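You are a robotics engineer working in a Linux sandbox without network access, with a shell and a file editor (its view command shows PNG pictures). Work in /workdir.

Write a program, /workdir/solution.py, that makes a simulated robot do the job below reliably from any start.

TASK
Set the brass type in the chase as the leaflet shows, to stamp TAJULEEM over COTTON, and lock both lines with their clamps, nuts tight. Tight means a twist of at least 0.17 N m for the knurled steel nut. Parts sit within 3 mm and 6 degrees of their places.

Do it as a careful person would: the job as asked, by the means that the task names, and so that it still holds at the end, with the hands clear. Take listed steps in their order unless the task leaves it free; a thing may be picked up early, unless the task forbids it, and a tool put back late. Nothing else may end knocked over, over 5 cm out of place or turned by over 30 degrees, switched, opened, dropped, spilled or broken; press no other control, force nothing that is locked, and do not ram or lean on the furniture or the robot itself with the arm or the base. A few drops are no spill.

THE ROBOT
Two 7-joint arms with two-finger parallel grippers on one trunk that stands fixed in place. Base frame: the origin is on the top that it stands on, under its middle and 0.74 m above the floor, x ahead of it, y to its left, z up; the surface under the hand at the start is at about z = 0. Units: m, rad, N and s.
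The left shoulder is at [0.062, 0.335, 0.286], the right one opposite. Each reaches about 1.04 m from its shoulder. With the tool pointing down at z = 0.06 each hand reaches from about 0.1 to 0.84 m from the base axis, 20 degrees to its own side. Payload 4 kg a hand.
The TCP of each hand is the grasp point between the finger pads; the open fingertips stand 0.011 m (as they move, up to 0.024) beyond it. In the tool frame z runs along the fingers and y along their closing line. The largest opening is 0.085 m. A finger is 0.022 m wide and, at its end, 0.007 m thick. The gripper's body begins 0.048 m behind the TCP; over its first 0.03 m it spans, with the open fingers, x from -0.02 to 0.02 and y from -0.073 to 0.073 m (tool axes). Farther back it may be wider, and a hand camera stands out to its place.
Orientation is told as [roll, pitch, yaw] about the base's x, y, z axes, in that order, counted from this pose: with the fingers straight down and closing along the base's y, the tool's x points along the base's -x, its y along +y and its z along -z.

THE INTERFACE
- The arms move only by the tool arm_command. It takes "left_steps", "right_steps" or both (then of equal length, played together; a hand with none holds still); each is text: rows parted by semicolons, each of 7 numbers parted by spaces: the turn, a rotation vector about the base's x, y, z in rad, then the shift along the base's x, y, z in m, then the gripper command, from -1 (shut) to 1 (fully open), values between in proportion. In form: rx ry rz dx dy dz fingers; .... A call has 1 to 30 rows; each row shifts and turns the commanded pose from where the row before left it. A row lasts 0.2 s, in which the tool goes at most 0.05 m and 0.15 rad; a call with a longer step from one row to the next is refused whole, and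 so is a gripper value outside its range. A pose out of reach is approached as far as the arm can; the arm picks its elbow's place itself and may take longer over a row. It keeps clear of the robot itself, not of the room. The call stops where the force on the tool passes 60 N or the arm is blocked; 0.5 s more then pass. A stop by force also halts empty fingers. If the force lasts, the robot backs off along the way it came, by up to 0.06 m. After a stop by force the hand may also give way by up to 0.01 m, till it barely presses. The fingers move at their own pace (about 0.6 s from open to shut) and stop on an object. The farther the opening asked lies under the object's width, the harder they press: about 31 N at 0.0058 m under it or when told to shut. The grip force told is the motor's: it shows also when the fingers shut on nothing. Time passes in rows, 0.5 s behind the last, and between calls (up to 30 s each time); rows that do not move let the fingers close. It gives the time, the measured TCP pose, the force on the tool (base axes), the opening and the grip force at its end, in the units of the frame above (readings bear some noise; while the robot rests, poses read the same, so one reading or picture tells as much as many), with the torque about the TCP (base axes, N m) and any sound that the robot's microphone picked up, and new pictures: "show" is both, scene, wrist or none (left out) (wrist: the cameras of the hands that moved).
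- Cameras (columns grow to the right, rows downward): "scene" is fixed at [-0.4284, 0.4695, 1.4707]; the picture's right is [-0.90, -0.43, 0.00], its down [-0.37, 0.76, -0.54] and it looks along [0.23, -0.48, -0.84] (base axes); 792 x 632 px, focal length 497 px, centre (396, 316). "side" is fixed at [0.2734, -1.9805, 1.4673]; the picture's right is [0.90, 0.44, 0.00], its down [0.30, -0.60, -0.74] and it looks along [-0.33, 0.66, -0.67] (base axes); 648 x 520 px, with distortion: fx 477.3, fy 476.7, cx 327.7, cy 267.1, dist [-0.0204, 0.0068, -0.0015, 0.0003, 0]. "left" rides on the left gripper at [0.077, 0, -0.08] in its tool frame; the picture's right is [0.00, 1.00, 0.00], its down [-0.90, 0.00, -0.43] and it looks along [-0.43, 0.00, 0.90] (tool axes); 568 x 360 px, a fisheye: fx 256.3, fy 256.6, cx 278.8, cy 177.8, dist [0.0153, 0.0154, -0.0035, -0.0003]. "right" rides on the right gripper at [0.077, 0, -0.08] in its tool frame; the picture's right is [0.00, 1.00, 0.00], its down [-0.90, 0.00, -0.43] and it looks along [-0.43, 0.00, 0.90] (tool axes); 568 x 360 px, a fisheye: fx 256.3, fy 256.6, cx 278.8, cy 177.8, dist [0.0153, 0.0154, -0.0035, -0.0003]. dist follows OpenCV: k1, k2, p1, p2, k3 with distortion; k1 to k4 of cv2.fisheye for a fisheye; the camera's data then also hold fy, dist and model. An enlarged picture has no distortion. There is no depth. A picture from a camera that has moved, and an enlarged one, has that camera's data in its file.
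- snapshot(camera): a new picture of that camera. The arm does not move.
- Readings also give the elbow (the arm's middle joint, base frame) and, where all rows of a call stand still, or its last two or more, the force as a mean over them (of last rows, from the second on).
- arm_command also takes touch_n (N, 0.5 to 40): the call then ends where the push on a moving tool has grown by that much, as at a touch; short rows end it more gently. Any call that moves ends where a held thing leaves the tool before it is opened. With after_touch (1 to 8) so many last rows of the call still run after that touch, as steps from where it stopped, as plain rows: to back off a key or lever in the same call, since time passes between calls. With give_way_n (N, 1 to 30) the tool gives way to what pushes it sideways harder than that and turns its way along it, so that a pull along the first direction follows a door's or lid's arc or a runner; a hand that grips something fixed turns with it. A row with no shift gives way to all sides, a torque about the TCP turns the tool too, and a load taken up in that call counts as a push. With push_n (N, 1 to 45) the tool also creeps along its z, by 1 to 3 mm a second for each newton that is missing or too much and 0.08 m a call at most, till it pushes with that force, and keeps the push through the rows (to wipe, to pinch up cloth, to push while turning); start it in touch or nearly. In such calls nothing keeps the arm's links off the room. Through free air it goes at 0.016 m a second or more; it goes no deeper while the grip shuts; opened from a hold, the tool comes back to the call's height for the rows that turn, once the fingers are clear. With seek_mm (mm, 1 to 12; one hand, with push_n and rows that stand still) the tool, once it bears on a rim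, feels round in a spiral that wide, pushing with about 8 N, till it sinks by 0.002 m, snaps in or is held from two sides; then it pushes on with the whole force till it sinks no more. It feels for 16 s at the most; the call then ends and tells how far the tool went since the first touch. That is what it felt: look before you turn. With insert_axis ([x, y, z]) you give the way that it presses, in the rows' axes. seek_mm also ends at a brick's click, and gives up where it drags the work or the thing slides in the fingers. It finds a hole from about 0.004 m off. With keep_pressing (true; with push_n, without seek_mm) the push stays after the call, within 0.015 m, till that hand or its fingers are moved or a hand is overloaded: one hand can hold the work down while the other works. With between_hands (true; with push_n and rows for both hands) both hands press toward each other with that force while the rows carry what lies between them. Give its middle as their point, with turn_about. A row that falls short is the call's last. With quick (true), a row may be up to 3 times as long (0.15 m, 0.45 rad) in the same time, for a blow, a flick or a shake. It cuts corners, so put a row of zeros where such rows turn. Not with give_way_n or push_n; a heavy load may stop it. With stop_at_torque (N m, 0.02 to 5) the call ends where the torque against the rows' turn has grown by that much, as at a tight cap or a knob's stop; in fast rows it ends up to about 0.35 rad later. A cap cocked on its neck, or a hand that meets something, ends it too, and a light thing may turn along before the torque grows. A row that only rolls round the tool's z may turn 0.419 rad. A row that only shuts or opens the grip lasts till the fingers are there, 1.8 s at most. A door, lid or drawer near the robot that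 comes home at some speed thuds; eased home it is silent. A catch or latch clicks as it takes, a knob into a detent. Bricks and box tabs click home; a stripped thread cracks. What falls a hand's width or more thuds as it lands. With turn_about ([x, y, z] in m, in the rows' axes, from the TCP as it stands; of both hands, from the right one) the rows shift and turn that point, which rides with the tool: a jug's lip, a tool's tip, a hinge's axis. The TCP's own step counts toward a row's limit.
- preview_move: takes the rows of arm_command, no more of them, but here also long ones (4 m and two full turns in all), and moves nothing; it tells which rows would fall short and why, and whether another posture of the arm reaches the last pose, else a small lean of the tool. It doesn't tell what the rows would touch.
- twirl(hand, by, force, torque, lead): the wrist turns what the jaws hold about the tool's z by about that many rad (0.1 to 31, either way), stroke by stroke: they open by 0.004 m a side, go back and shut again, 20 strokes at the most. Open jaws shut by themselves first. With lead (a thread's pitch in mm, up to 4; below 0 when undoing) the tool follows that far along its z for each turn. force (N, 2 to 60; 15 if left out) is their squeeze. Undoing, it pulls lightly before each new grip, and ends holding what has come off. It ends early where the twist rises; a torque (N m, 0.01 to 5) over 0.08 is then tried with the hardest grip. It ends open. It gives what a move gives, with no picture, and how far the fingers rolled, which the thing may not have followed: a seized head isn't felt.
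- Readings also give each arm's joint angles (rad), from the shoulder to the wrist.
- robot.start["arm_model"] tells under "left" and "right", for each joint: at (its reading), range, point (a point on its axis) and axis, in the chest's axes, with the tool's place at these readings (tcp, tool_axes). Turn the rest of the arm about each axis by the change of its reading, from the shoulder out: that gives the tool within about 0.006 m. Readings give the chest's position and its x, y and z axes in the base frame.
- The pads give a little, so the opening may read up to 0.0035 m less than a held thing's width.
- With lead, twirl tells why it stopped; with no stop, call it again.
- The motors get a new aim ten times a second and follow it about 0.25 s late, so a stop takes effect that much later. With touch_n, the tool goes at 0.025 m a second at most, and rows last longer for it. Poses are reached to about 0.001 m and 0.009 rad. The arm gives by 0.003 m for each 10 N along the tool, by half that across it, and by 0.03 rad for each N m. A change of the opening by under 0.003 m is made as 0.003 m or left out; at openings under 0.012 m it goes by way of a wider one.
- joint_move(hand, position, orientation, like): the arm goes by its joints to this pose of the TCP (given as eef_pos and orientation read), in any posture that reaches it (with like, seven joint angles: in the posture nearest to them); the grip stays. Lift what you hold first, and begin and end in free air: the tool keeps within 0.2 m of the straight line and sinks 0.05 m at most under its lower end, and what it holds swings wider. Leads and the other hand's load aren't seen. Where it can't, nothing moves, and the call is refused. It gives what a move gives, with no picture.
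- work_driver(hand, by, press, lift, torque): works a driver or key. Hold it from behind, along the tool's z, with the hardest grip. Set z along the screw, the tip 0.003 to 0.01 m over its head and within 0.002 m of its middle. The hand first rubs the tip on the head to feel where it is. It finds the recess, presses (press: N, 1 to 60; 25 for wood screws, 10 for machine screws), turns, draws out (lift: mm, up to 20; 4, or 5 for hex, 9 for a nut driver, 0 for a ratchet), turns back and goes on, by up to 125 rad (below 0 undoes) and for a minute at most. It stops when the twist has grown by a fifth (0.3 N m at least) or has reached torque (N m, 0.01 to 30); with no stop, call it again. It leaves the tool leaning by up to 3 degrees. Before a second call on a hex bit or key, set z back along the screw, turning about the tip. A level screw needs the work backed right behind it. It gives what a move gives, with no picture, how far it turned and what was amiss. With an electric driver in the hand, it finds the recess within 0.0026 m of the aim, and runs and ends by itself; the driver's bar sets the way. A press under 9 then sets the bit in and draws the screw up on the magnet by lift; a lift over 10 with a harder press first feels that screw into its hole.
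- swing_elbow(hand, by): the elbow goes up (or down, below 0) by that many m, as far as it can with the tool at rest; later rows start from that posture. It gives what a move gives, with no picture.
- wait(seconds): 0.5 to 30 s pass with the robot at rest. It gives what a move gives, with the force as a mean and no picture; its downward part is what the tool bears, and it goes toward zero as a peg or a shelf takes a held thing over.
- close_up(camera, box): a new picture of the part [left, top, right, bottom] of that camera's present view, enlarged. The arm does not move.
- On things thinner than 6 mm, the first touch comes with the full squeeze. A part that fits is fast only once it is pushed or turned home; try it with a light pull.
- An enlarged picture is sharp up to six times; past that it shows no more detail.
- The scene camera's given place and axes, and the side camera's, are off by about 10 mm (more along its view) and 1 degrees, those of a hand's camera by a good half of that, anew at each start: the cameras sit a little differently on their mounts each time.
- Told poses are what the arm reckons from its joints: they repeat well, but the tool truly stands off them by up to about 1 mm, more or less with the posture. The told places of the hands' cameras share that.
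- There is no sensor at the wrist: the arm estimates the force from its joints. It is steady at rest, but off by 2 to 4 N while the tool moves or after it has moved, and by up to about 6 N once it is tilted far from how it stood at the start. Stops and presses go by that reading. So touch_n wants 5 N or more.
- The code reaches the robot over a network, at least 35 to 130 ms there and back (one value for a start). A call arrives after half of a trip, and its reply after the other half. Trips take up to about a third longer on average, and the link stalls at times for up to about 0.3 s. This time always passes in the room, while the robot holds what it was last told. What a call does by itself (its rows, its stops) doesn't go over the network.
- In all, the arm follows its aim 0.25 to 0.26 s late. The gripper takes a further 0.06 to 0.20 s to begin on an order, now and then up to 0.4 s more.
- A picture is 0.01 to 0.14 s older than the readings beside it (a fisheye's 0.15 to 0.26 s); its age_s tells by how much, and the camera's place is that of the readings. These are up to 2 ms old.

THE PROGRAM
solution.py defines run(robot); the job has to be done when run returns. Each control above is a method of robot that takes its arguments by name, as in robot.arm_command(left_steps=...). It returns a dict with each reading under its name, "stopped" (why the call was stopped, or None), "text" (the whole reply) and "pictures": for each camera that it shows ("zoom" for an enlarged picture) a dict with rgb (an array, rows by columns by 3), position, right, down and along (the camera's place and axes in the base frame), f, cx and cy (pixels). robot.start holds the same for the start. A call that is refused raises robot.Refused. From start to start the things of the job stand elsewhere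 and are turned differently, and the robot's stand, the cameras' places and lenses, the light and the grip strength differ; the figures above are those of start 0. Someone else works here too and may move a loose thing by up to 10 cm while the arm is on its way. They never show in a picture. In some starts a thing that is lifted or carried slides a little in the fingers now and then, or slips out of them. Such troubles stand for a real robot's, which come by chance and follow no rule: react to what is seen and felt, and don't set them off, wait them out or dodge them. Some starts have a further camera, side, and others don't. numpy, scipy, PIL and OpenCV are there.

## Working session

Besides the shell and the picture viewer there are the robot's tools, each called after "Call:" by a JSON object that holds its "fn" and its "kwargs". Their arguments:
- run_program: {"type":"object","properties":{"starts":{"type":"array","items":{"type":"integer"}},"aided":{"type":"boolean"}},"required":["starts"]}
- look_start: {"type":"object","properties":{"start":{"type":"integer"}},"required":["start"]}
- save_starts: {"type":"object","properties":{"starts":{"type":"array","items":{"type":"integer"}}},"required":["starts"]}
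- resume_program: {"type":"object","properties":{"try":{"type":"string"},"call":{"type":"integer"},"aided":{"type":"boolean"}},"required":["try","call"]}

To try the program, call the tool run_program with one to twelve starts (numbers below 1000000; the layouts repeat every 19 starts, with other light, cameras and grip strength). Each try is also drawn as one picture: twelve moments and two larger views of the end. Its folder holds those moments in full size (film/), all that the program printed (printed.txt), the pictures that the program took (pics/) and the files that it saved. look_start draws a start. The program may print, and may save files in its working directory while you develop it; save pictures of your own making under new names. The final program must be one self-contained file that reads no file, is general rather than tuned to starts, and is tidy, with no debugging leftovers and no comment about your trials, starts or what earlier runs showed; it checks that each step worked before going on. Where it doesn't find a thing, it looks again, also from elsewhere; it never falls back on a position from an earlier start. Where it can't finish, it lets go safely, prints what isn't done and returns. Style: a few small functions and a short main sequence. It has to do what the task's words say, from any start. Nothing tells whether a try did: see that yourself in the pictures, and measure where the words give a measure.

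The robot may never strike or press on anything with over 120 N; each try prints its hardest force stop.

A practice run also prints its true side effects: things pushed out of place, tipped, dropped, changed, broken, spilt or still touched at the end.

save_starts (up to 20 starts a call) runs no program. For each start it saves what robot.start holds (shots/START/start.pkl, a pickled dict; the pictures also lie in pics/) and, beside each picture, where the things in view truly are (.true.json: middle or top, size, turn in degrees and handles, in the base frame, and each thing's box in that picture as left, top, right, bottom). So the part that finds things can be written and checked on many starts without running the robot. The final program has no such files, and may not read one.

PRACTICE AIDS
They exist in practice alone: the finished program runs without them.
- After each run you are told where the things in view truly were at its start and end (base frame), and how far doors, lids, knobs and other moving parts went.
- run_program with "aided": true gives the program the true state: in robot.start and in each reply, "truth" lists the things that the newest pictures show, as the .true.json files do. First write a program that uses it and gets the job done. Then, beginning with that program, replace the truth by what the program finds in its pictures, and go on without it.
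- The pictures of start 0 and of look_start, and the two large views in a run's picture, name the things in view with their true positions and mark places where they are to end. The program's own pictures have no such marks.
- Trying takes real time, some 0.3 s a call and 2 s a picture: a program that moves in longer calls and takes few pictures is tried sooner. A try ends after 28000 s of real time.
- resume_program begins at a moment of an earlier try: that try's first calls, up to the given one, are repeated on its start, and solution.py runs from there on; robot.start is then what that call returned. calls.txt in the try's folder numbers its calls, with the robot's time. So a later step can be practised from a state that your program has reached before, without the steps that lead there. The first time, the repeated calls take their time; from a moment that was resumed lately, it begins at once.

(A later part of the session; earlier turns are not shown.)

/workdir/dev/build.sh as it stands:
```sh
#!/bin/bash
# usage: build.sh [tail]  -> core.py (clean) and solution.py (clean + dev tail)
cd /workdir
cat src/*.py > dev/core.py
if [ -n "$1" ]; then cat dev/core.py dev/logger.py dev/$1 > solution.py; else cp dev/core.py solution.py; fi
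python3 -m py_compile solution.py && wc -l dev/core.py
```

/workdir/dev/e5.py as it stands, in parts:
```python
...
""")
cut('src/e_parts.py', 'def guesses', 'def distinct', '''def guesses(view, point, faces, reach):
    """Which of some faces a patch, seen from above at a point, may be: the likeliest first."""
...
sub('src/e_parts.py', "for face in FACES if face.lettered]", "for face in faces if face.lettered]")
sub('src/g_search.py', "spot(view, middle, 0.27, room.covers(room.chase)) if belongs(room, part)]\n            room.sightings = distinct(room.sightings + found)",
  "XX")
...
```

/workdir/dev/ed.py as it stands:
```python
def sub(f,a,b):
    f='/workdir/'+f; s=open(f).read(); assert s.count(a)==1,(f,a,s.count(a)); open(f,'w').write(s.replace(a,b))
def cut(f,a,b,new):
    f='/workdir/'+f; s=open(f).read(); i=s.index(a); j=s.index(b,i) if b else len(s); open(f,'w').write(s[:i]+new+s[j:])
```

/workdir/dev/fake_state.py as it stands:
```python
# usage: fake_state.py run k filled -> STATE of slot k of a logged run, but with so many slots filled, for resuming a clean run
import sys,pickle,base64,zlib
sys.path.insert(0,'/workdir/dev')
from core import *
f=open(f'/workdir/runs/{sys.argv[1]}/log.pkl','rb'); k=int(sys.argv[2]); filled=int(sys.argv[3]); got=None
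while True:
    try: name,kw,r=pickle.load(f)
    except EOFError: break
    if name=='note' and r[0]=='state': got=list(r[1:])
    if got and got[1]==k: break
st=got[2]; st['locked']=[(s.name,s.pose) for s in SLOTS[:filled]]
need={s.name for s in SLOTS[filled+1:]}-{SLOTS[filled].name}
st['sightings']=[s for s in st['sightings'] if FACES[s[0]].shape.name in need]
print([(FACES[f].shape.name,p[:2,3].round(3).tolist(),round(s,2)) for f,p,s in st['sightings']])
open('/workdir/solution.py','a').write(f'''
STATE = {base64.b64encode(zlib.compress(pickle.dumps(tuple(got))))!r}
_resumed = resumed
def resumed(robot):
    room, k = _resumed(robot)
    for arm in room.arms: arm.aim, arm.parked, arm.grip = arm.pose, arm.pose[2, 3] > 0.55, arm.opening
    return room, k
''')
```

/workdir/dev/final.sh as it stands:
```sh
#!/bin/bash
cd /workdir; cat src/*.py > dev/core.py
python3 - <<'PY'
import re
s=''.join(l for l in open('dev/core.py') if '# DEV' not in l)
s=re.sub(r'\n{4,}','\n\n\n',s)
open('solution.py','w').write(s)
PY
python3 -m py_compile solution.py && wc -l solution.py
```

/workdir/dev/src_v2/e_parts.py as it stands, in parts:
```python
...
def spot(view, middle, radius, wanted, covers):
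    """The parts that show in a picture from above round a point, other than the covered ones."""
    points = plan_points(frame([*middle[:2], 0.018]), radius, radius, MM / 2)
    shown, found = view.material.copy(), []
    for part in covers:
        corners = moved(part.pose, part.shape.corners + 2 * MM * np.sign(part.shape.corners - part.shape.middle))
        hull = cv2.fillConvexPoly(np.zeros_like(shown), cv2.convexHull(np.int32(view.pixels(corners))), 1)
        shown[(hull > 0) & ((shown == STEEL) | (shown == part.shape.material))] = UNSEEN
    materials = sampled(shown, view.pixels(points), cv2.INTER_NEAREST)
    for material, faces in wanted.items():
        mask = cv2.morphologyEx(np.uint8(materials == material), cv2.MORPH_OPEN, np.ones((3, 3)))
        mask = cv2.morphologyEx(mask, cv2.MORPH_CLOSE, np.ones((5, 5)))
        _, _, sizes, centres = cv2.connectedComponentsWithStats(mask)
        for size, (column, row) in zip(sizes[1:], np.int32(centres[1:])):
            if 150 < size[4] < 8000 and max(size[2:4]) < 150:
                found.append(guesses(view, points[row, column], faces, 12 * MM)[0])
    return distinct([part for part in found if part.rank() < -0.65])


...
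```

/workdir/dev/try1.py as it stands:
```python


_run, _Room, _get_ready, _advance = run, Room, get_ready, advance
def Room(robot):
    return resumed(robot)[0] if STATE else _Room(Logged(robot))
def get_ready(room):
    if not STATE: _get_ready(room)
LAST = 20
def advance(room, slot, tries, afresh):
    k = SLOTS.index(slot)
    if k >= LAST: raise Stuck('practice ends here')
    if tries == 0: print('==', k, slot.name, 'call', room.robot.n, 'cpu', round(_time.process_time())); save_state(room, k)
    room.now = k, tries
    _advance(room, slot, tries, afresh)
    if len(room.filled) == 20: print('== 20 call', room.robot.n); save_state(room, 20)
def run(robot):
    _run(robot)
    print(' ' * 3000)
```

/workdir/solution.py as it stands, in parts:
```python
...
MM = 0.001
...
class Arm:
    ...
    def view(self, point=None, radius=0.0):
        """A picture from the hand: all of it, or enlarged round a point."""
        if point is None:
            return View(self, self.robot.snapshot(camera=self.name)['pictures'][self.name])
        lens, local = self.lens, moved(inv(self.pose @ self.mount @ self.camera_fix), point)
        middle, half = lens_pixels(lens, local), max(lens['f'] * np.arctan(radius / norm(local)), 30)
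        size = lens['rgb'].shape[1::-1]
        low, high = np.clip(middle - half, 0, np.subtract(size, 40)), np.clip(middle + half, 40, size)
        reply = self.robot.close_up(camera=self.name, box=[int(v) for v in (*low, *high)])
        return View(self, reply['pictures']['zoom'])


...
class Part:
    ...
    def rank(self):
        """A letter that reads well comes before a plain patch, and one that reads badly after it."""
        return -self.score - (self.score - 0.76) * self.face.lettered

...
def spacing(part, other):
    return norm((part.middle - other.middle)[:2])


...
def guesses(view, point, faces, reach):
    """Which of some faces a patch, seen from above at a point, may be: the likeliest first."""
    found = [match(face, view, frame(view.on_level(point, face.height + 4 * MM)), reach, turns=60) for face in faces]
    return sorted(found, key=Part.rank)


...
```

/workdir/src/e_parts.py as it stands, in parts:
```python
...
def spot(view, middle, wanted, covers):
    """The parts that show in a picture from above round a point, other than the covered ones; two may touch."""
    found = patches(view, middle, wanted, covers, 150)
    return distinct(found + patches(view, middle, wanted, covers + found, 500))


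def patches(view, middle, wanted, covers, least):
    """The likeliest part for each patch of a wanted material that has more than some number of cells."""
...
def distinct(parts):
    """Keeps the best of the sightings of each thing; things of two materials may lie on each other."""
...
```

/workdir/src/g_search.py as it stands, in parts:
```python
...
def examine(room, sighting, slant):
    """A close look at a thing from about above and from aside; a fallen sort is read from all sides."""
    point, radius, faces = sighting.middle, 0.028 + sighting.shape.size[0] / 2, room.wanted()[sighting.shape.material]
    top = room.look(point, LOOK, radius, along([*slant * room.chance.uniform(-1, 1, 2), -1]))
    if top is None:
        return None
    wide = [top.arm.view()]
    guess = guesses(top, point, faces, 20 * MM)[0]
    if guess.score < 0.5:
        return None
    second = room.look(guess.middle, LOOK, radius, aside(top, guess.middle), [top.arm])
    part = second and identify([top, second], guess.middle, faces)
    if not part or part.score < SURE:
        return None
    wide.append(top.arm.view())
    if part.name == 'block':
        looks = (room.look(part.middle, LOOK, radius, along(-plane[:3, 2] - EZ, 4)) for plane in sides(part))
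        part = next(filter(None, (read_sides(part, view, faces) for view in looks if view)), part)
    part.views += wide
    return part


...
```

Call:
{"fn": "run_program", "kwargs": {"starts": [204,223,299,242], "aided": false}}

```text
start 204: the program ran to its end; ended at 759 s after 460 calls; force stops 0; side effects: none; picture: runs/066_start204/film.png
truly, at the start (base frame, m): brass t letter middle [0.461, 0.099, 0.012], turned 22.0 degrees; brass a letter middle [0.374, 0.091, 0.012], turned 48.0 degrees; brass u letter middle [0.266, -0.133, 0.012], turned 5.0 degrees; brass l letter middle [0.063, 0.034, 0.021], turned -159.0 degrees; brass e letter middle [0.526, -0.13, 0.012], turned -18.0 degrees; brass e letter middle [0.634, 0.014, 0.02], turned 80.0 degrees; brass m letter middle [0.277, 0.103, 0.012], turned 10.0 degrees; blue wedge clamp middle [0.279, -0.266, 0.01], turned 152.0 degrees; blank spacer middle [0.228, 0.093, 0.01], turned -140.0 degrees; brass c letter middle [0.115, -0.142, 0.012], turned -112.0 degrees; brass o letter middle [0.52, 0.106, 0.012], turned -76.0 degrees; brass t letter middle [0.043, -0.209, 0.012], turned 151.0 degrees; brass t letter middle [0.635, -0.251, 0.012], turned -27.0 degrees; brass o letter middle [0.217, -0.107, 0.012], turned -63.0 degrees; brass n letter middle [0.655, -0.101, 0.011], turned -167.0 degrees; blank spacer middle [0.357, -0.105, 0.01], turned 90.0 degrees
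truly, at the end (base frame, m): brass t letter middle [0.461, 0.099, 0.012], turned 22.0 degrees; brass a letter middle [0.434, 0.031, 0.02], turned 0.0 degrees; brass j letter middle [0.42, 0.031, 0.02], turned 0.0 degrees; brass u letter middle [0.406, 0.031, 0.02], turned 0.0 degrees; brass l letter middle [0.392, 0.031, 0.02], turned 0.0 degrees; brass e letter middle [0.526, -0.13, 0.012], turned -18.0 degrees; brass e letter middle [0.634, 0.014, 0.02], turned 80.0 degrees; brass m letter middle [0.277, 0.103, 0.012], turned 10.0 degrees; blue wedge clamp middle [0.279, -0.266, 0.01], turned 152.0 degrees; blank spacer middle [0.228, 0.093, 0.01], turned -140.0 degrees; brass c letter middle [0.115, -0.142, 0.012], turned -112.0 degrees; brass o letter middle [0.52, 0.106, 0.012], turned -76.0 degrees; brass t letter middle [0.449, 0.031, 0.02], turned 0.0 degrees; brass t letter middle [0.635, -0.251, 0.012], turned -27.0 degrees; brass o letter middle [0.217, -0.107, 0.012], turned -63.0 degrees; brass n letter middle [0.655, -0.101, 0.011], turned -167.0 degrees

start 223: the program ran to its end; ended at 678 s after 423 calls; force stops 0; side effects: none; picture: runs/066_start223/film.png
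truly, at the start (base frame, m): brass t letter middle [0.461, 0.099, 0.012], turned 22.0 degrees; brass a letter middle [0.374, 0.091, 0.012], turned 48.0 degrees; brass u letter middle [0.266, -0.133, 0.012], turned 5.0 degrees; brass l letter middle [0.063, 0.034, 0.021], turned -159.0 degrees; brass e letter middle [0.526, -0.13, 0.012], turned -18.0 degrees; brass e letter middle [0.634, 0.014, 0.02], turned 80.0 degrees; brass m letter middle [0.277, 0.103, 0.012], turned 10.0 degrees; blue wedge clamp middle [0.279, -0.266, 0.01], turned 152.0 degrees; blank spacer middle [0.228, 0.093, 0.01], turned -140.0 degrees; brass c letter middle [0.115, -0.142, 0.012], turned -112.0 degrees; brass o letter middle [0.52, 0.106, 0.012], turned -76.0 degrees; brass t letter middle [0.043, -0.209, 0.012], turned 151.0 degrees; brass t letter middle [0.635, -0.251, 0.012], turned -27.0 degrees; brass o letter middle [0.217, -0.107, 0.012], turned -63.0 degrees; brass n letter middle [0.655, -0.101, 0.011], turned -167.0 degrees; blank spacer middle [0.357, -0.105, 0.01], turned 90.0 degrees
truly, at the end (base frame, m): brass t letter middle [0.461, 0.099, 0.012], turned 22.0 degrees; brass a letter middle [0.434, 0.031, 0.02], turned 0.0 degrees; brass j letter middle [0.42, 0.031, 0.02], turned 0.0 degrees; brass u letter middle [0.406, 0.031, 0.02], turned 0.0 degrees; brass l letter middle [0.393, 0.031, 0.02], turned 0.0 degrees; brass e letter middle [0.526, -0.13, 0.012], turned -18.0 degrees; brass e letter middle [0.634, 0.014, 0.02], turned 80.0 degrees; brass m letter middle [0.277, 0.103, 0.012], turned 10.0 degrees; blue wedge clamp middle [0.279, -0.266, 0.01], turned 152.0 degrees; blank spacer middle [0.228, 0.093, 0.01], turned -140.0 degrees; brass c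 letter middle [0.115, -0.142, 0.012], turned -112.0 degrees; brass o letter middle [0.52, 0.106, 0.012], turned -76.0 degrees; brass t letter middle [0.449, 0.031, 0.02], turned 0.0 degrees; brass t letter middle [0.635, -0.251, 0.012], turned -27.0 degrees; brass o letter middle [0.217, -0.107, 0.012], turned -63.0 degrees; brass n letter middle [0.655, -0.101, 0.011], turned -167.0 degrees

start 299: the program ran to its end; ended at 718 s after 440 calls; force stops 0; side effects: none; picture: runs/066_start299/film.png
truly, at the start (base frame, m): brass t letter middle [0.461, 0.099, 0.012], turned 22.0 degrees; brass a letter middle [0.374, 0.091, 0.012], turned 48.0 degrees; brass u letter middle [0.266, -0.133, 0.012], turned 5.0 degrees; brass l letter middle [0.063, 0.034, 0.021], turned -159.0 degrees; brass e letter middle [0.526, -0.13, 0.012], turned -18.0 degrees; brass e letter middle [0.634, 0.014, 0.02], turned 80.0 degrees; brass m letter middle [0.277, 0.103, 0.012], turned 10.0 degrees; blue wedge clamp middle [0.279, -0.266, 0.01], turned 152.0 degrees; blank spacer middle [0.228, 0.093, 0.01], turned -140.0 degrees; brass c letter middle [0.115, -0.142, 0.012], turned -112.0 degrees; brass o letter middle [0.52, 0.106, 0.012], turned -76.0 degrees; brass t letter middle [0.043, -0.209, 0.012], turned 151.0 degrees; brass t letter middle [0.635, -0.251, 0.012], turned -27.0 degrees; brass o letter middle [0.217, -0.107, 0.012], turned -63.0 degrees; brass n letter middle [0.655, -0.101, 0.011], turned -167.0 degrees; blank spacer middle [0.357, -0.105, 0.01], turned 90.0 degrees
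truly, at the end (base frame, m): brass t letter middle [0.461, 0.099, 0.012], turned 22.0 degrees; brass a letter middle [0.434, 0.031, 0.02], turned 0.0 degrees; brass j letter middle [0.42, 0.031, 0.02], turned 0.0 degrees; brass u letter middle [0.406, 0.031, 0.02], turned 0.0 degrees; brass l letter middle [0.393, 0.031, 0.02], turned 0.0 degrees; brass e letter middle [0.526, -0.13, 0.012], turned -18.0 degrees; brass e letter middle [0.634, 0.014, 0.02], turned 80.0 degrees; brass m letter middle [0.277, 0.103, 0.012], turned 10.0 degrees; blue wedge clamp middle [0.279, -0.266, 0.01], turned 152.0 degrees; blank spacer middle [0.228, 0.093, 0.01], turned -140.0 degrees; brass c letter middle [0.115, -0.142, 0.012], turned -112.0 degrees; brass o letter middle [0.52, 0.106, 0.012], turned -76.0 degrees; brass t letter middle [0.449, 0.031, 0.02], turned 0.0 degrees; brass t letter middle [0.635, -0.251, 0.012], turned -27.0 degrees; brass o letter middle [0.217, -0.107, 0.012], turned -63.0 degrees; brass n letter middle [0.655, -0.101, 0.011], turned -167.0 degrees

start 242: the program ran to its end; ended at 844 s after 513 calls; force stops 0; side effects: none; picture: runs/066_start242/film.png
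truly, at the start (base frame, m): brass t letter middle [0.461, 0.099, 0.012], turned 22.0 degrees; brass a letter middle [0.374, 0.091, 0.012], turned 48.0 degrees; brass j letter middle [0.008, 0.133, 0.012], turned -144.0 degrees; brass u letter middle [0.266, -0.133, 0.012], turned 5.0 degrees; brass e letter middle [0.526, -0.13, 0.012], turned -18.0 degrees; brass e letter middle [0.634, 0.014, 0.02], turned 80.0 degrees; brass m letter middle [0.277, 0.103, 0.012], turned 10.0 degrees; blue wedge clamp middle [0.279, -0.266, 0.01], turned 152.0 degrees; blank spacer middle [0.228, 0.093, 0.01], turned -140.0 degrees; brass c letter middle [0.115, -0.142, 0.012], turned -112.0 degrees; brass o letter middle [0.52, 0.106, 0.012], turned -76.0 degrees; brass t letter middle [0.043, -0.209, 0.012], turned 151.0 degrees; brass t letter middle [0.635, -0.251, 0.012], turned -27.0 degrees; brass o letter middle [0.217, -0.107, 0.012], turned -63.0 degrees; brass n letter middle [0.655, -0.101, 0.011], turned -167.0 degrees; blank spacer middle [0.357, -0.105, 0.01], turned 90.0 degrees
truly, at the end (base frame, m): brass t letter middle [0.461, 0.099, 0.012], turned 22.0 degrees; brass a letter middle [0.434, 0.031, 0.02], turned 0.0 degrees; brass j letter middle [0.42, 0.031, 0.02], turned 0.0 degrees; brass u letter middle [0.406, 0.031, 0.02], turned 0.0 degrees; brass l letter middle [0.392, 0.031, 0.02], turned 0.0 degrees; brass e letter middle [0.526, -0.13, 0.012], turned -18.0 degrees; brass e letter middle [0.634, 0.014, 0.02], turned 80.0 degrees; brass m letter middle [0.277, 0.103, 0.012], turned 10.0 degrees; blue wedge clamp middle [0.279, -0.266, 0.01], turned 152.0 degrees; blank spacer middle [0.228, 0.093, 0.01], turned -140.0 degrees; brass c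 letter middle [0.115, -0.142, 0.012], turned -112.0 degrees; brass o letter middle [0.52, 0.106, 0.012], turned -76.0 degrees; brass t letter middle [0.449, 0.031, 0.02], turned 0.0 degrees; brass t letter middle [0.635, -0.251, 0.012], turned -27.0 degrees; brass o letter middle [0.217, -0.107, 0.012], turned -63.0 degrees; brass n letter middle [0.655, -0.101, 0.011], turned -167.0 degrees
```

```bash
cd /workdir && for d in $(ls runs | tail -4); do echo "#### $d"; sed -n '/== 4 L/,$p' runs/$d/printed.txt | grep -v '^ *$' | grep -v "^examined [A-KM-Z]\|-> None\|^located\|^  close\|^chase now" | cut -c1-110 | head -40; done
```

```text
#### 066_start204
== 4 L call 238 cpu 52
examined L [0.062 0.032 0.015] 0.94 -> ('L', np.float64(0.87))
shift False None
Trying again: there is no way to take hold of the L
sits T 0.86 [-0.1  0.4  0.5] [ 0.4 -0.6 -0.1]
sits A 0.9 [-0.3  0.3  0.4] [ 0.9 -0.3  0.2]
sits J 0.81 [-0.4  0.2  0.2] [ 0.6 -0.6 -0.5]
sits U 0.77 [-0.4  0.1  0.4] [ 0.5 -0.4 -0.9]
examined L [0.06  0.034 0.015] 0.92 -> ('L', np.float64(0.88))
shift False None
drag right 1.24 [0.26 0.97 0.  ] [-0.56  0.   -0.83] [ 0.83 -0.   -0.56]
Trying again: there is no way to take hold of the L
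sits T 0.87 [0.1 0.3 0.4] [ 0.5 -1.2 -0.2]
sits A 0.89 [-0.4  0.3  0.4] [ 1.  -0.2  0. ]
sits J 0.81 [-0.6  0.1  0.3] [ 0.5 -0.3 -0.5]
sits U 0.77 [-0.3  0.1  0.4] [ 0.8 -0.7 -0.7]
park eases 317 True
examined block [0.061 0.069 0.014] 0.9 -> ('L', np.float64(0.76))
shift False None
drag right 1.02 [0.87 0.5  0.  ] [-0.21 -0.21 -0.96] [ 0.47  0.84 -0.29]
Trying again: there is no way to take hold of the L
sits T 0.88 [0.  0.2 0.4] [ 0.5 -0.9 -0.2]
sits A 0.89 [-0.4  0.1  0.4] [ 1.1 -0.2  0.2]
sits J 0.81 [-0.6  0.1  0.2] [ 0.9 -0.2 -0.8]
sits U 0.77 [-0.4 -0.1  0.3] [ 0.6 -0.4 -0.8]
park eases 383 True
examined block [0.078 0.081 0.014] 0.91 -> ('L', np.float64(0.74))
shift False [ 0.612 -0.139  0.005]
take right 2.91 seen 0.85 [-0.   0.2 -0.2]
gripped 12.3 12.3 [ 0.0001 -0.0001 -0.0002]
examined L [ 0.609 -0.135  0.015] 1.0 -> ('L', np.float64(0.89))
take right 1.41 seen 0.92 [-0.3 -0.1  0.2]
gripped 20.8 20.8 [ 0.0001 -0.0004  0.0003]
aim 0.78 [0.3 0.1 0.3] [-0.   0.4  0. ] chase 0.69 [ 0.3 -0.6 -0.1] [-0.04 -0.03 -0.04]
  floor [-5.1  0.1  0.9] [ 0.7 -0.9  4.6]
  slid [-0.8  0.2  2.1] [-1.3  1.5 -0.1]
sits L 0.82 [-0.5  0.4  0.4] [0.7 0.  1. ]
Stopped, as practice ends here. Not done: E, E, M, spacer, C, O, T, T, O, N, spacer, clamp, clamp, nut, nut
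#### 066_start223
== 4 L call 244 cpu 51
examined L [0.061 0.03  0.015] 0.95 -> ('L', np.float64(0.86))
shift False None
Trying again: there is no way to take hold of the L
sits T 0.85 [ 0.2 -0.3  0.4] [-0.3 -1.2 -0.2]
sits A 0.87 [-0.4  0.4  0.4] [ 0.7 -0.2  0.2]
sits J 0.78 [-0.3  0.2  0.3] [ 0.1 -0.9 -0.6]
sits U 0.73 [-0.2 -0.1  0.4] [ 0.6 -0.8  0.5]
examined L [0.06  0.034 0.015] 0.91 -> ('L', np.float64(0.89))
shift False None
drag right 1.24 [0.26 0.97 0.  ] [-0.4  -0.4  -0.83] [ 0.75  0.38 -0.55]
Trying again: there is no way to take hold of the L
sits T 0.83 [ 0.3 -0.3  0.3] [-0.4 -1.4 -0.2]
sits A 0.85 [-0.5  0.4  0.4] [0.6 0.  0.3]
sits J 0.76 [-0.2  0.1  0.2] [ 0.4 -1.2 -0.1]
sits U 0.73 [-0.2 -0.3  0.3] [ 0.6 -0.8 -1.3]
swung 329 0.286 0.315 0.328
swung 333 0.2 0.214 0.249
park eases 343 True
examined block [0.062 0.064 0.014] 0.86 -> ('L', np.float64(0.81))
shift False [ 0.572 -0.109  0.005]
take right 2.79 seen 0.91 [-0.  -0.1  0. ]
gripped 12.4 12.3 [ 0.0002  0.0006 -0.0004]
examined L [ 0.569 -0.105  0.015] 1.0 -> ('L', np.float64(0.88))
take right 1.34 seen 0.92 [-0.6 -0.3  0.1]
gripped 20.8 20.8 [0.0003 0.0003 0.0002]
aim 0.8 [1.3 0.2 0. ] [ 0.   0.1 -0. ] chase 0.69 [-0.7  0.2  0.5] [-0.01 -0.05 -0.02]
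  floor [-5.2  0.4  0.3] [0.6 0.6 5.9]
  slid [-0.1  0.3  1.1] [-2.8  1.4  0.7]
sits L 0.83 [-0.5 -0.   0.2] [ 0.1  0.4 -0.2]
Stopped, as practice ends here. Not done: E, E, M, spacer, C, O, T, T, O, N, spacer, clamp, clamp, nut, nut
#### 066_start242
== 4 L call 321 cpu 98
examined L [0.062 0.033 0.015] 0.94 -> ('L', np.float64(0.87))
shift False None
Trying again: there is no way to take hold of the L
sits T 0.83 [0.2 0.1 0.6] [-0.2 -0.9  0.1]
sits A 0.84 [-0.5 -0.1  0.5] [0.5 0.1 0.1]
sits J 0.77 [-0.5  0.1  0.3] [ 0.1 -0.2 -0.7]
sits U 0.76 [-0.2 -0.   0.4] [-0.  -0.5  0. ]
examined L [0.063 0.034 0.015] 0.94 -> ('L', np.float64(0.89))
shift False None
drag right 1.18 [0. 1. 0.] [-0.56  0.   -0.83] [ 0.83 -0.   -0.56]
Trying again: there is no way to take hold of the L
sits T 0.83 [0.2 0.3 0.6] [-0.3 -0.7  0.2]
sits A 0.84 [-0.2  0.1  0.5] [ 0.3 -0.4  0.4]
sits J 0.77 [-0.4  0.3  0.3] [-0.2 -0.4 -0.2]
sits U 0.75 [-0.1  0.1  0.4] [-0.1 -0.7 -0.3]
examined block [0.06  0.071 0.014] 0.9 -> ('L', np.float64(0.79))
shift False [ 0.459 -0.09   0.011]
take right 3.91 seen 0.79 [ 0.5 -0.5 -0.4]
gripped 23.2 21.8 [-0.0004 -0.0001  0.0001]
examined L [ 0.449 -0.085  0.011] 1.0 -> ('L', np.float64(0.81))
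shift False [ 0.569 -0.109  0.005]
take right 2.45 seen 0.91 [-0.2  0.6 -0.2]
gripped 12.4 12.3 [ 0.0003 -0.0004 -0.0006]
examined L [ 0.569 -0.105  0.015] 1.0 -> ('L', np.float64(0.9))
take right 1.43 seen 0.93 [ 0.1 -0.1  0.1]
gripped 21.1 20.8 [ 0.0002 -0.0001 -0.0003]
aim 0.8 [ 0.5  1.1 -0.1] [ 0.   0.3 -0.1] chase 0.68 [ 1.   0.1 -0.1] [ 0.   -0.06  0.1 ]
  floor [-4.8  0.5  0.3] [ 0.8 -0.7  5.7]
  slid [-0.1  0.   1.3] [-4.5 -0.5  1.2]
sits L 0.83 [-0.3 -0.   0.2] [ 0.2 -0.  -0.1]
Stopped, as practice ends here. Not done: E, E, M, spacer, C, O, T, T, O, N, spacer, clamp, clamp, nut, nut
#### 066_start299
== 4 L call 245 cpu 52
examined L [0.062 0.032 0.015] 0.93 -> ('L', np.float64(0.86))
shift False None
Trying again: there is no way to take hold of the L
sits T 0.86 [ 0.2 -0.2  0.2] [-0.3 -0.7 -0. ]
sits A 0.83 [-0.1 -0.1  0.3] [-0.3 -0.6  0.3]
sits J 0.79 [-0.3  0.2  0.3] [-0.2 -0.6 -0.8]
sits U 0.78 [-0.2  0.2  0.4] [-0.2 -0.3 -1. ]
examined L [0.061 0.035 0.015] 0.88 -> ('L', np.float64(0.87))
shift False None
drag right 1.17 [0. 1. 0.] [-0.56  0.   -0.83] [ 0.83 -0.   -0.56]
Trying again: there is no way to take hold of the L
sits T 0.84 [ 0.  -0.1  0.3] [-0.2 -0.5 -0.2]
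sits A 0.84 [-0.2  0.3  0.3] [ 0.5 -0.5  0.1]
sits J 0.78 [-0.4  0.1  0.2] [-0.4 -0.7 -0.7]
sits U 0.75 [-0.3  0.2  0.4] [-0.1 -0.3 -0.4]
park eases 322 True
examined block [0.062 0.067 0.014] 0.89 -> ('L', np.float64(0.79))
shift False None
drag right 0.96 [0.87 0.5  0.  ] [-0.21 -0.21 -0.96] [ 0.47  0.84 -0.29]
Trying again: there is no way to take hold of the L
sits T 0.86 [ 0.  -0.2  0.2] [ 0.2 -0.6 -0.2]
sits A 0.83 [-0.3 -0.3  0.3] [-0.4 -0.5  0.1]
sits J 0.79 [-0.5  0.1  0.2] [ 0.  -0.3 -0.8]
sits U 0.77 [-0.3  0.   0.4] [-0.1 -0.3 -0.6]
examined block [0.078 0.076 0.014] 0.9 -> ('L', np.float64(0.77))
shift False [ 0.572 -0.17   0.005]
take right 2.89 seen 0.86 [ 0.1 -0.2  0.4]
gripped 12.3 12.3 [-0.0001  0.0003 -0.0005]
examined L [ 0.569 -0.166  0.015] 1.0 -> ('L', np.float64(0.9))
take right 1.3 seen 0.92 [-0.4 -0.3  0.3]
gripped 20.6 20.8 [-0.0002  0.     -0.0006]
aim 0.87 [ 0.4 -0.1  0.1] [-0.  -0.1  0. ] chase 0.65 [0.4 0.1 0.2] [-0.03  0.   -0.15]
  floor [-4.4 -0.1  1.4] [ 1.4 -0.5  2.8]
  slid [-0.4  0.4  3.1] [-4.1 -0.5  1.7]
sits L 0.84 [-0.3  0.1  0.3] [-0.5  0.4 -0.3]
Stopped, as practice ends here. Not done: E, E, M, spacer, C, O, T, T, O, N, spacer, clamp, clamp, nut, nut
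```

```bash
cd /workdir && python3 - <<'PY'
import sys; sys.path.insert(0,'dev')
from ed import sub
sub('src/g_search.py',"""    guess = guesses(top, point, faces, 20 * MM)[0]
""","""    guess = min(guesses(top, point, faces, 20 * MM), key=lambda part: part.rank() + 40 * max(spacing(part, sighting) - 0.01, 0))
""")
import glob
calls=[l.split() for l in open('runs/062_start309/calls.txt')]
pic=[c for c in calls if c[3] in('close_up','snapshot')]
fs=sorted(glob.glob('runs/062_start309/pics/*.png'),key=lambda f:int(f.split('/')[-1].split('_')[0]))
fs=[f for f in fs if not f.split('/')[-1].startswith('000')]
for c,f in zip(pic,fs):
    n=int(f.split('/')[-1].split('_')[0])
    if 165<n<200: print(c[0],c[1],f.split('/')[-1],end=' | ')
PY
dev/build.sh try1.py; echo "LAST = 5" >> solution.py; python3 dev/fake_state.py 063_start309 0 2
```

```text
141 232.8 167_zoom.png | 150 243.3 176_zoom.png | 152 246.8 179_zoom.png | 154 248.9 181_zoom.png | 156 253.3 183_zoom.png | 159 267.3 187_zoom.png | 160 267.5 188_zoom.png | 162 269.6 190_zoom.png | 164 277.2 192_zoom.png | 166 283.5 195_zoom.png | 167 283.6 196_right.png | 169 285.9 198_zoom.png | 1878 dev/core.py
[]
```

Call:
{"fn": "resume_program", "kwargs": {"try": "062_start309", "call": 160}}

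```text
start 309: the program ran to its end; ended at 1256 s after 599 calls; force stops 0; side effects: none; picture: runs/067_start309/film.png
truly, at the start (base frame, m): brass t letter middle [0.44, -0.092, 0.012], turned 98.0 degrees; brass a letter middle [0.438, 0.052, 0.012], turned -56.0 degrees; brass j letter middle [0.22, 0.266, 0.012], turned -105.0 degrees; brass u letter middle [0.264, 0.104, 0.012], turned 9.0 degrees; brass l letter middle [0.439, 0.287, 0.012], turned 40.0 degrees; brass e letter middle [0.238, -0.292, 0.012], turned 165.0 degrees; brass e letter middle [0.244, -0.109, 0.012], turned 24.0 degrees; brass m letter middle [0.306, 0.289, 0.02], turned 176.0 degrees; blue wedge clamp middle [0.446, 0.206, 0.01], turned 72.0 degrees; blank spacer middle [0.265, 0.022, 0.01], turned -72.0 degrees; brass c letter middle [0.254, 0.144, 0.012], turned -128.0 degrees; brass o letter middle [0.184, -0.092, 0.012], turned 23.0 degrees; brass t letter middle [0.152, 0.268, 0.012], turned 63.0 degrees; brass t letter middle [0.13, 0.018, 0.012], turned 68.0 degrees; brass o letter middle [0.226, 0.191, 0.012], turned 29.0 degrees; brass n letter middle [0.197, 0.125, 0.012], turned -92.0 degrees
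truly, at the end (base frame, m): brass t letter middle [0.44, -0.092, 0.012], turned 98.0 degrees; brass a letter middle [0.381, 0.016, 0.02], turned -90.0 degrees; brass j letter middle [0.381, 0.03, 0.02], turned -90.0 degrees; brass u letter middle [0.381, 0.044, 0.02], turned -90.0 degrees; brass l letter middle [0.381, 0.057, 0.02], turned -90.0 degrees; brass e letter middle [0.238, -0.292, 0.012], turned 165.0 degrees; brass e letter middle [0.244, -0.109, 0.012], turned 24.0 degrees; brass m letter middle [0.306, 0.289, 0.02], turned 176.0 degrees; blue wedge clamp middle [0.446, 0.206, 0.01], turned 72.0 degrees; blank spacer middle [0.265, 0.022, 0.01], turned -72.0 degrees; brass c letter middle [0.245, 0.146, 0.012], turned -136.0 degrees; brass o letter middle [0.184, -0.092, 0.012], turned 23.0 degrees; brass t letter middle [0.152, 0.268, 0.012], turned 63.0 degrees; brass t letter middle [0.381, 0.001, 0.02], turned -90.0 degrees; brass o letter middle [0.226, 0.191, 0.012], turned 29.0 degrees; brass n letter middle [0.197, 0.125, 0.012], turned -92.0 degrees
```

```bash
cd /workdir && grep -v '^ *$' runs/$(ls runs | tail -1)/printed.txt | cut -c1-130 | head -70
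```

```text
== 2 J call 27 cpu 1
examined L [0.438 0.285 0.015] 0.93 -> ('L', np.float64(0.89))
examined T [0.153 0.267 0.015] 0.92 -> ('T', np.float64(0.84))
examined O [0.226 0.191 0.015] 0.91 -> ('O', np.float64(0.84))
examined E [ 0.239 -0.292  0.015] 0.9 -> ('E', np.float64(0.89))
examined E [ 0.243 -0.111  0.015] 0.9 -> ('E', np.float64(0.9))
examined M [0.309 0.29  0.015] 0.9 -> ('M', np.float64(0.9))
examined O [ 0.185 -0.092  0.015] 0.9 -> ('O', np.float64(0.87))
examined T [ 0.441 -0.093  0.015] 0.9 -> ('T', np.float64(0.89))
examined N [0.198 0.125 0.015] 0.88 -> ('N', np.float64(0.89))
examined U [0.264 0.105 0.015] 0.87 -> ('U', np.float64(0.87))
examined C [0.251 0.141 0.015] 0.87 -> ('C', np.float64(0.85))
examined block [ 0.551 -0.048  0.014] 0.75 -> None
examined block [ 0.247 -0.392  0.014] 0.73 -> None
examined block [ 0.246 -0.339  0.014] 0.71 -> None
examined block [ 0.551 -0.082  0.014] 0.7 -> None
examined block [0.535 0.044 0.014] 0.68 -> None
examined block [ 0.525 -0.054  0.014] 0.68 -> None
examined block [0.538 0.076 0.014] 0.65 -> None
examined E [ 0.24  -0.291  0.015] 0.94 -> ('E', np.float64(0.9))
examined E [ 0.244 -0.11   0.015] 0.94 -> ('E', np.float64(0.86))
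examined L [0.437 0.287 0.015] 0.93 -> ('L', np.float64(0.9))
examined O [ 0.184 -0.093  0.015] 0.93 -> ('O', np.float64(0.88))
examined U [0.263 0.104 0.015] 0.93 -> ('U', np.float64(0.87))
swung 225 0.372 0.426 0.452
examined M [0.307 0.288 0.015] 0.93 -> ('M', np.float64(0.91))
examined N [0.198 0.124 0.015] 0.92 -> ('N', np.float64(0.9))
examined C [0.251 0.14  0.015] 0.92 -> ('C', np.float64(0.82))
examined T [ 0.442 -0.091  0.015] 0.92 -> ('T', np.float64(0.9))
examined O [0.226 0.19  0.015] 0.92 -> ('O', np.float64(0.82))
examined T [0.152 0.266 0.015] 0.89 -> ('T', np.float64(0.85))
examined block [0.244 0.179 0.014] 0.86 -> ('O', np.float64(0.8))
examined block [ 0.248 -0.395  0.014] 0.73 -> None
examined block [0.272 0.128 0.01 ] 0.72 -> ('J', np.float64(0.78))
shift False None
Trying again: there is no way to take hold of the J
chase now 0.71 [ 0.1 -0.1] 0.0
located J (np.float64(0.31), array([41.7, 27.3, 11.5]), array([-0.94, -0.3 , -0.19]))
sits T 0.85 [0.1 0.2 0.5] [-0.2 -0.8 -0.2]
sits A 0.83 [-0.1  0.2  0.5] [ 0.  -0.6  0.2]
examined block [0.271 0.126 0.01 ] 0.76 -> ('J', np.float64(0.78))
shift False None
drag left 0.43 [0.26 0.97 0.  ] [-0.3   0.   -0.96] [ 0.96 -0.   -0.3 ]
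Trying again: there is no way to take hold of the J
chase now 0.71 [-0.4  0.3] 0.1
located J (np.float64(0.29), array([42.6, 27.5, 11.4]), array([-0.93, -0.32, -0.17]))
sits T 0.87 [0.3 0.2 0.4] [-0.5 -1.4 -0.3]
sits A 0.81 [0.2 0.2 0.5] [-0.2 -1.5  0.2]
examined block [0.272 0.127 0.01 ] 0.83 -> ('J', np.float64(0.79))
shift False [ 0.236 -0.045  0.007]
take left 2.51 seen 0.81 [0.  0.1 0.1]
short 368 [ -0.9   0.3 -13.3] [0.    0.    0.001] z [ 0. -0. -1.] y [ 0.92 -0.4   0.  ] [ 0.5 -0.3  0.3] stopped in row 1 (left ha
Trying again: the fingers did not get down round the J
chase now 0.74 [ 0.1 -0.1] 0.0
located J (np.float64(0.32), array([40.8, 25.9, 13.8]), array([-0.94, -0.13, -0.31]))
sits T 0.87 [0.1 0.1 0.4] [-0.5 -1.2 -0.2]
sits A 0.82 [0.1 0.2 0.4] [-0.1 -1.4 -0.1]
examined block [0.272 0.126 0.01 ] 0.78 -> ('J', np.float64(0.78))
shift False None
drag right 0.6 [0.26 0.97 0.  ] [-0.  0. -1.] [ 1. -0. -0.]
Trying again: there is no way to take hold of the J
chase now 0.71 [ 0.1 -0.3] 0.2
located J (np.float64(0.3), array([42. , 26.7, 11.2]), array([-0.94, -0.28, -0.19]))
sits T 0.83 [0.2 0.3 0.2] [-0.5 -1.6 -0.3]
sits A 0.81 [-0.1  0.1  0.5] [-0.7 -1.4 -0.6]
examined block [0.278 0.147 0.014] 0.75 -> ('J', np.float64(0.76))
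shift False [0.15  0.031 0.007]
take right 1.95 seen 0.73 [-0.8 -0.3  0.2]
gripped 23.2 21.8 [ 0.0001 -0.0005 -0.0001]
examined J [0.155 0.041 0.007] 1.0 -> ('J', np.float64(0.76))
```

```bash
cd /workdir && python3 - <<'PY'
import sys; sys.path.insert(0,'dev')
from ed import sub
sub('src/e_parts.py','''other than the covered ones; two may touch."""
    found = patches(view, middle, wanted, covers, 150)
    return distinct(found + patches(view, middle, wanted, covers + found, 500))
''','''other than the covered ones.

    Parts that touch make one patch, so what is left of each patch is looked at again.
    """
    found = []
    for least in (150, 500, 500):
        found += patches(view, middle, wanted, covers + found, least)
    return distinct(found)
''')
sub('src/g_search.py',"""    guess = min(guesses(top, point, faces, 20 * MM), key=lambda part: part.rank() + 40 * max(spacing(part, sighting) - 0.01, 0))
""","""    found = guesses(top, point, faces, 20 * MM)
    guess = min(found, key=lambda part: part.rank() + 40 * max(spacing(part, sighting) - 10 * MM, 0))
""")
PY
dev/final.sh && grep -n "DEV\|robot.note" solution.py | head; awk 'length>128 {print FILENAME": "FNR": "length}' solution.py | head; cp solution.py dev/final_v5.py; diff dev/final_v3.py dev/final_v5.py
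```

```text
1854 solution.py
613a614,617
> def spacing(part, other):
>     return norm((part.middle - other.middle)[:2])
> 
> 
645,647c649,662
< def spot(view, middle, radius, wanted, covers):
<     """The parts that show in a picture from above round a point, other than the covered ones."""
<     points = plan_points(frame([*middle[:2], 0.018]), radius, radius, MM / 2)
---
> def spot(view, middle, wanted, covers):
>     """The parts that show in a picture from above round a point, other than the covered ones.
> 
>     Parts that touch make one patch, so what is left of each patch is looked at again.
>     """
>     found = []
>     for least in (150, 500, 500):
>         found += patches(view, middle, wanted, covers + found, least)
>     return distinct(found)
> 
> 
> def patches(view, middle, wanted, covers, least):
>     """The likeliest part for each patch of a wanted material that has more than some number of cells."""
>     points = plan_points(frame([*middle[:2], 0.018]), 0.27, 0.27, MM / 2)
659c674
<             if 150 < size[4] < 8000 and max(size[2:4]) < 150:
---
>             if least < size[4] < 8000 and max(size[2:4]) < 150:
661c676
<     return distinct([part for part in found if part.rank() < -0.65])
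---
>     return found
665c680
<     """Keeps the best of the sightings of each thing."""
---
>     """Keeps the best of the sightings of each thing; things of two materials may lie on each other."""
668c683
<         if all(norm((part.middle - other.middle)[:2]) > 16 * MM for other in kept):
---
>         if all(spacing(part, other) > 16 * MM for other in kept if other.shape.material == part.shape.material):
876c891,892
<         self.doubt, self.chance = 0.0, np.random.default_rng(0)
---
>         self.doubt, self.chance = 0.0, np.random.default_rng(0)    # plans vary more as the doubt grows
>         self.margin = 0.0    # more room for the fingers, after they have met something
1143,1144c1159,1162
< # Where to look from above, in the chase's frame: first nowhere, then all over the bench, then farther out.
< SEARCHES = [((), ()), ((0.39, 0.13, -0.13, -0.39), (-0.19, 0.07)), ((-0.48, -0.25, 0, 0.25, 0.45), (-0.3, -0.07, 0.15))]
---
> LIKELY = 0.65    # least score of a sighting that is noted
> # Where to look from above, in the chase's frame: first nowhere, then all over the bench, then farther out and less strictly.
> SEARCHES = [((), (), LIKELY), ((0.39, 0.13, -0.13, -0.39), (-0.19, 0.07), LIKELY),
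>             ((-0.48, -0.25, 0, 0.25, 0.45), (-0.3, -0.07, 0.15), 0.5)]
1147c1165
< def survey(room, middles):
---
> def survey(room, middles, least=LIKELY):
1152,1153c1170,1171
<             found = spot(view, middle, 0.27, room.wanted(), room.solids(room.chase))
<             room.sightings = distinct(room.sightings + [part for part in found if belongs(room, part)])
---
>             found = spot(view, middle, room.wanted(), room.solids(room.chase))
>             room.sightings = distinct(room.sightings + [part for part in found if part.rank() < -least and belongs(room, part)])
1178c1196,1197
<     guess = guesses(top, point, faces, 20 * MM)[0]
---
>     found = guesses(top, point, faces, 20 * MM)
>     guess = min(found, key=lambda part: part.rank() + 40 * max(spacing(part, sighting) - 10 * MM, 0))
1230,1231c1249,1250
<     for xs, ys in SEARCHES:
<         survey(room, tiles(room, xs, ys))
---
>     for xs, ys, least in SEARCHES:
>         survey(room, tiles(room, xs, ys), least)
1242a1262,1263
>             if (part is None or spacing(part, sighting) > 14 * MM) and on_own_side(room, sighting):
>                 unclear.append(sighting)
1244d1264
<                 unclear += [sighting] * bool(on_own_side(room, sighting))
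1274,1275c1294,1296
< def hand_points(width):
<     """Points on the open fingers, and a little way outside the rest of the hand."""
---
> def hand_points(width, margin=0.0):
>     """Points on the open fingers and some margin outside them, and a little way outside the rest of the hand."""
>     fingers = [finger_points(width, SLACK + more) * [1.1 + more / 0.011, 1, 1] for more in {0.0, margin}]
1278c1299
<     return np.r_[finger_points(width, SLACK) * [1.1, 1, 1], links, HAND_POINTS[4:24] * [1.12, 1.12, 1] + [0, 0, 0.006], body]
---
>     return np.concatenate([*fingers, links, HAND_POINTS[4:24] * [1.12, 1.12, 1] + [0, 0, 0.006], body])
1327c1348
<             fit[fit] = room.free(all_moved(part.pose @ grips[fit], hand_points(width)), part.views).all(1)
---
>             fit[fit] = room.free(all_moved(part.pose @ grips[fit], hand_points(width, room.margin)), part.views).all(1)
1452a1474
>         room.margin += 2.5 * MM
1453a1476
>     room.margin = 0.0
1498,1500c1521,1523
<     place, ring = part.middle * [1, 1, 0], np.c_[circle(0, 0, 0.022, 24), np.zeros(24)]
<     way = room.free(place + ring + 3 * MM * EZ, part.views) @ ring + 0.05 * (room.chase[:3, 3] * [1, 1, 0] - place)
<     return way / norm(way)
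---
>     place, ways = part.middle * [1, 1, 0] + 3 * MM * EZ, np.c_[circle(0, 0, 1, 24), np.zeros(24)]
>     free = np.mean([room.free(place + distance * ways, part.views) for distance in (0.022, 0.04)], axis=0)
>     return ways[np.argmax(np.maximum(ways @ ways.T, 0) ** 2 @ free + 2 * ways @ (room.chase[:3, 3] - place))]
1733a1757
>         room.margin = 0.0
```

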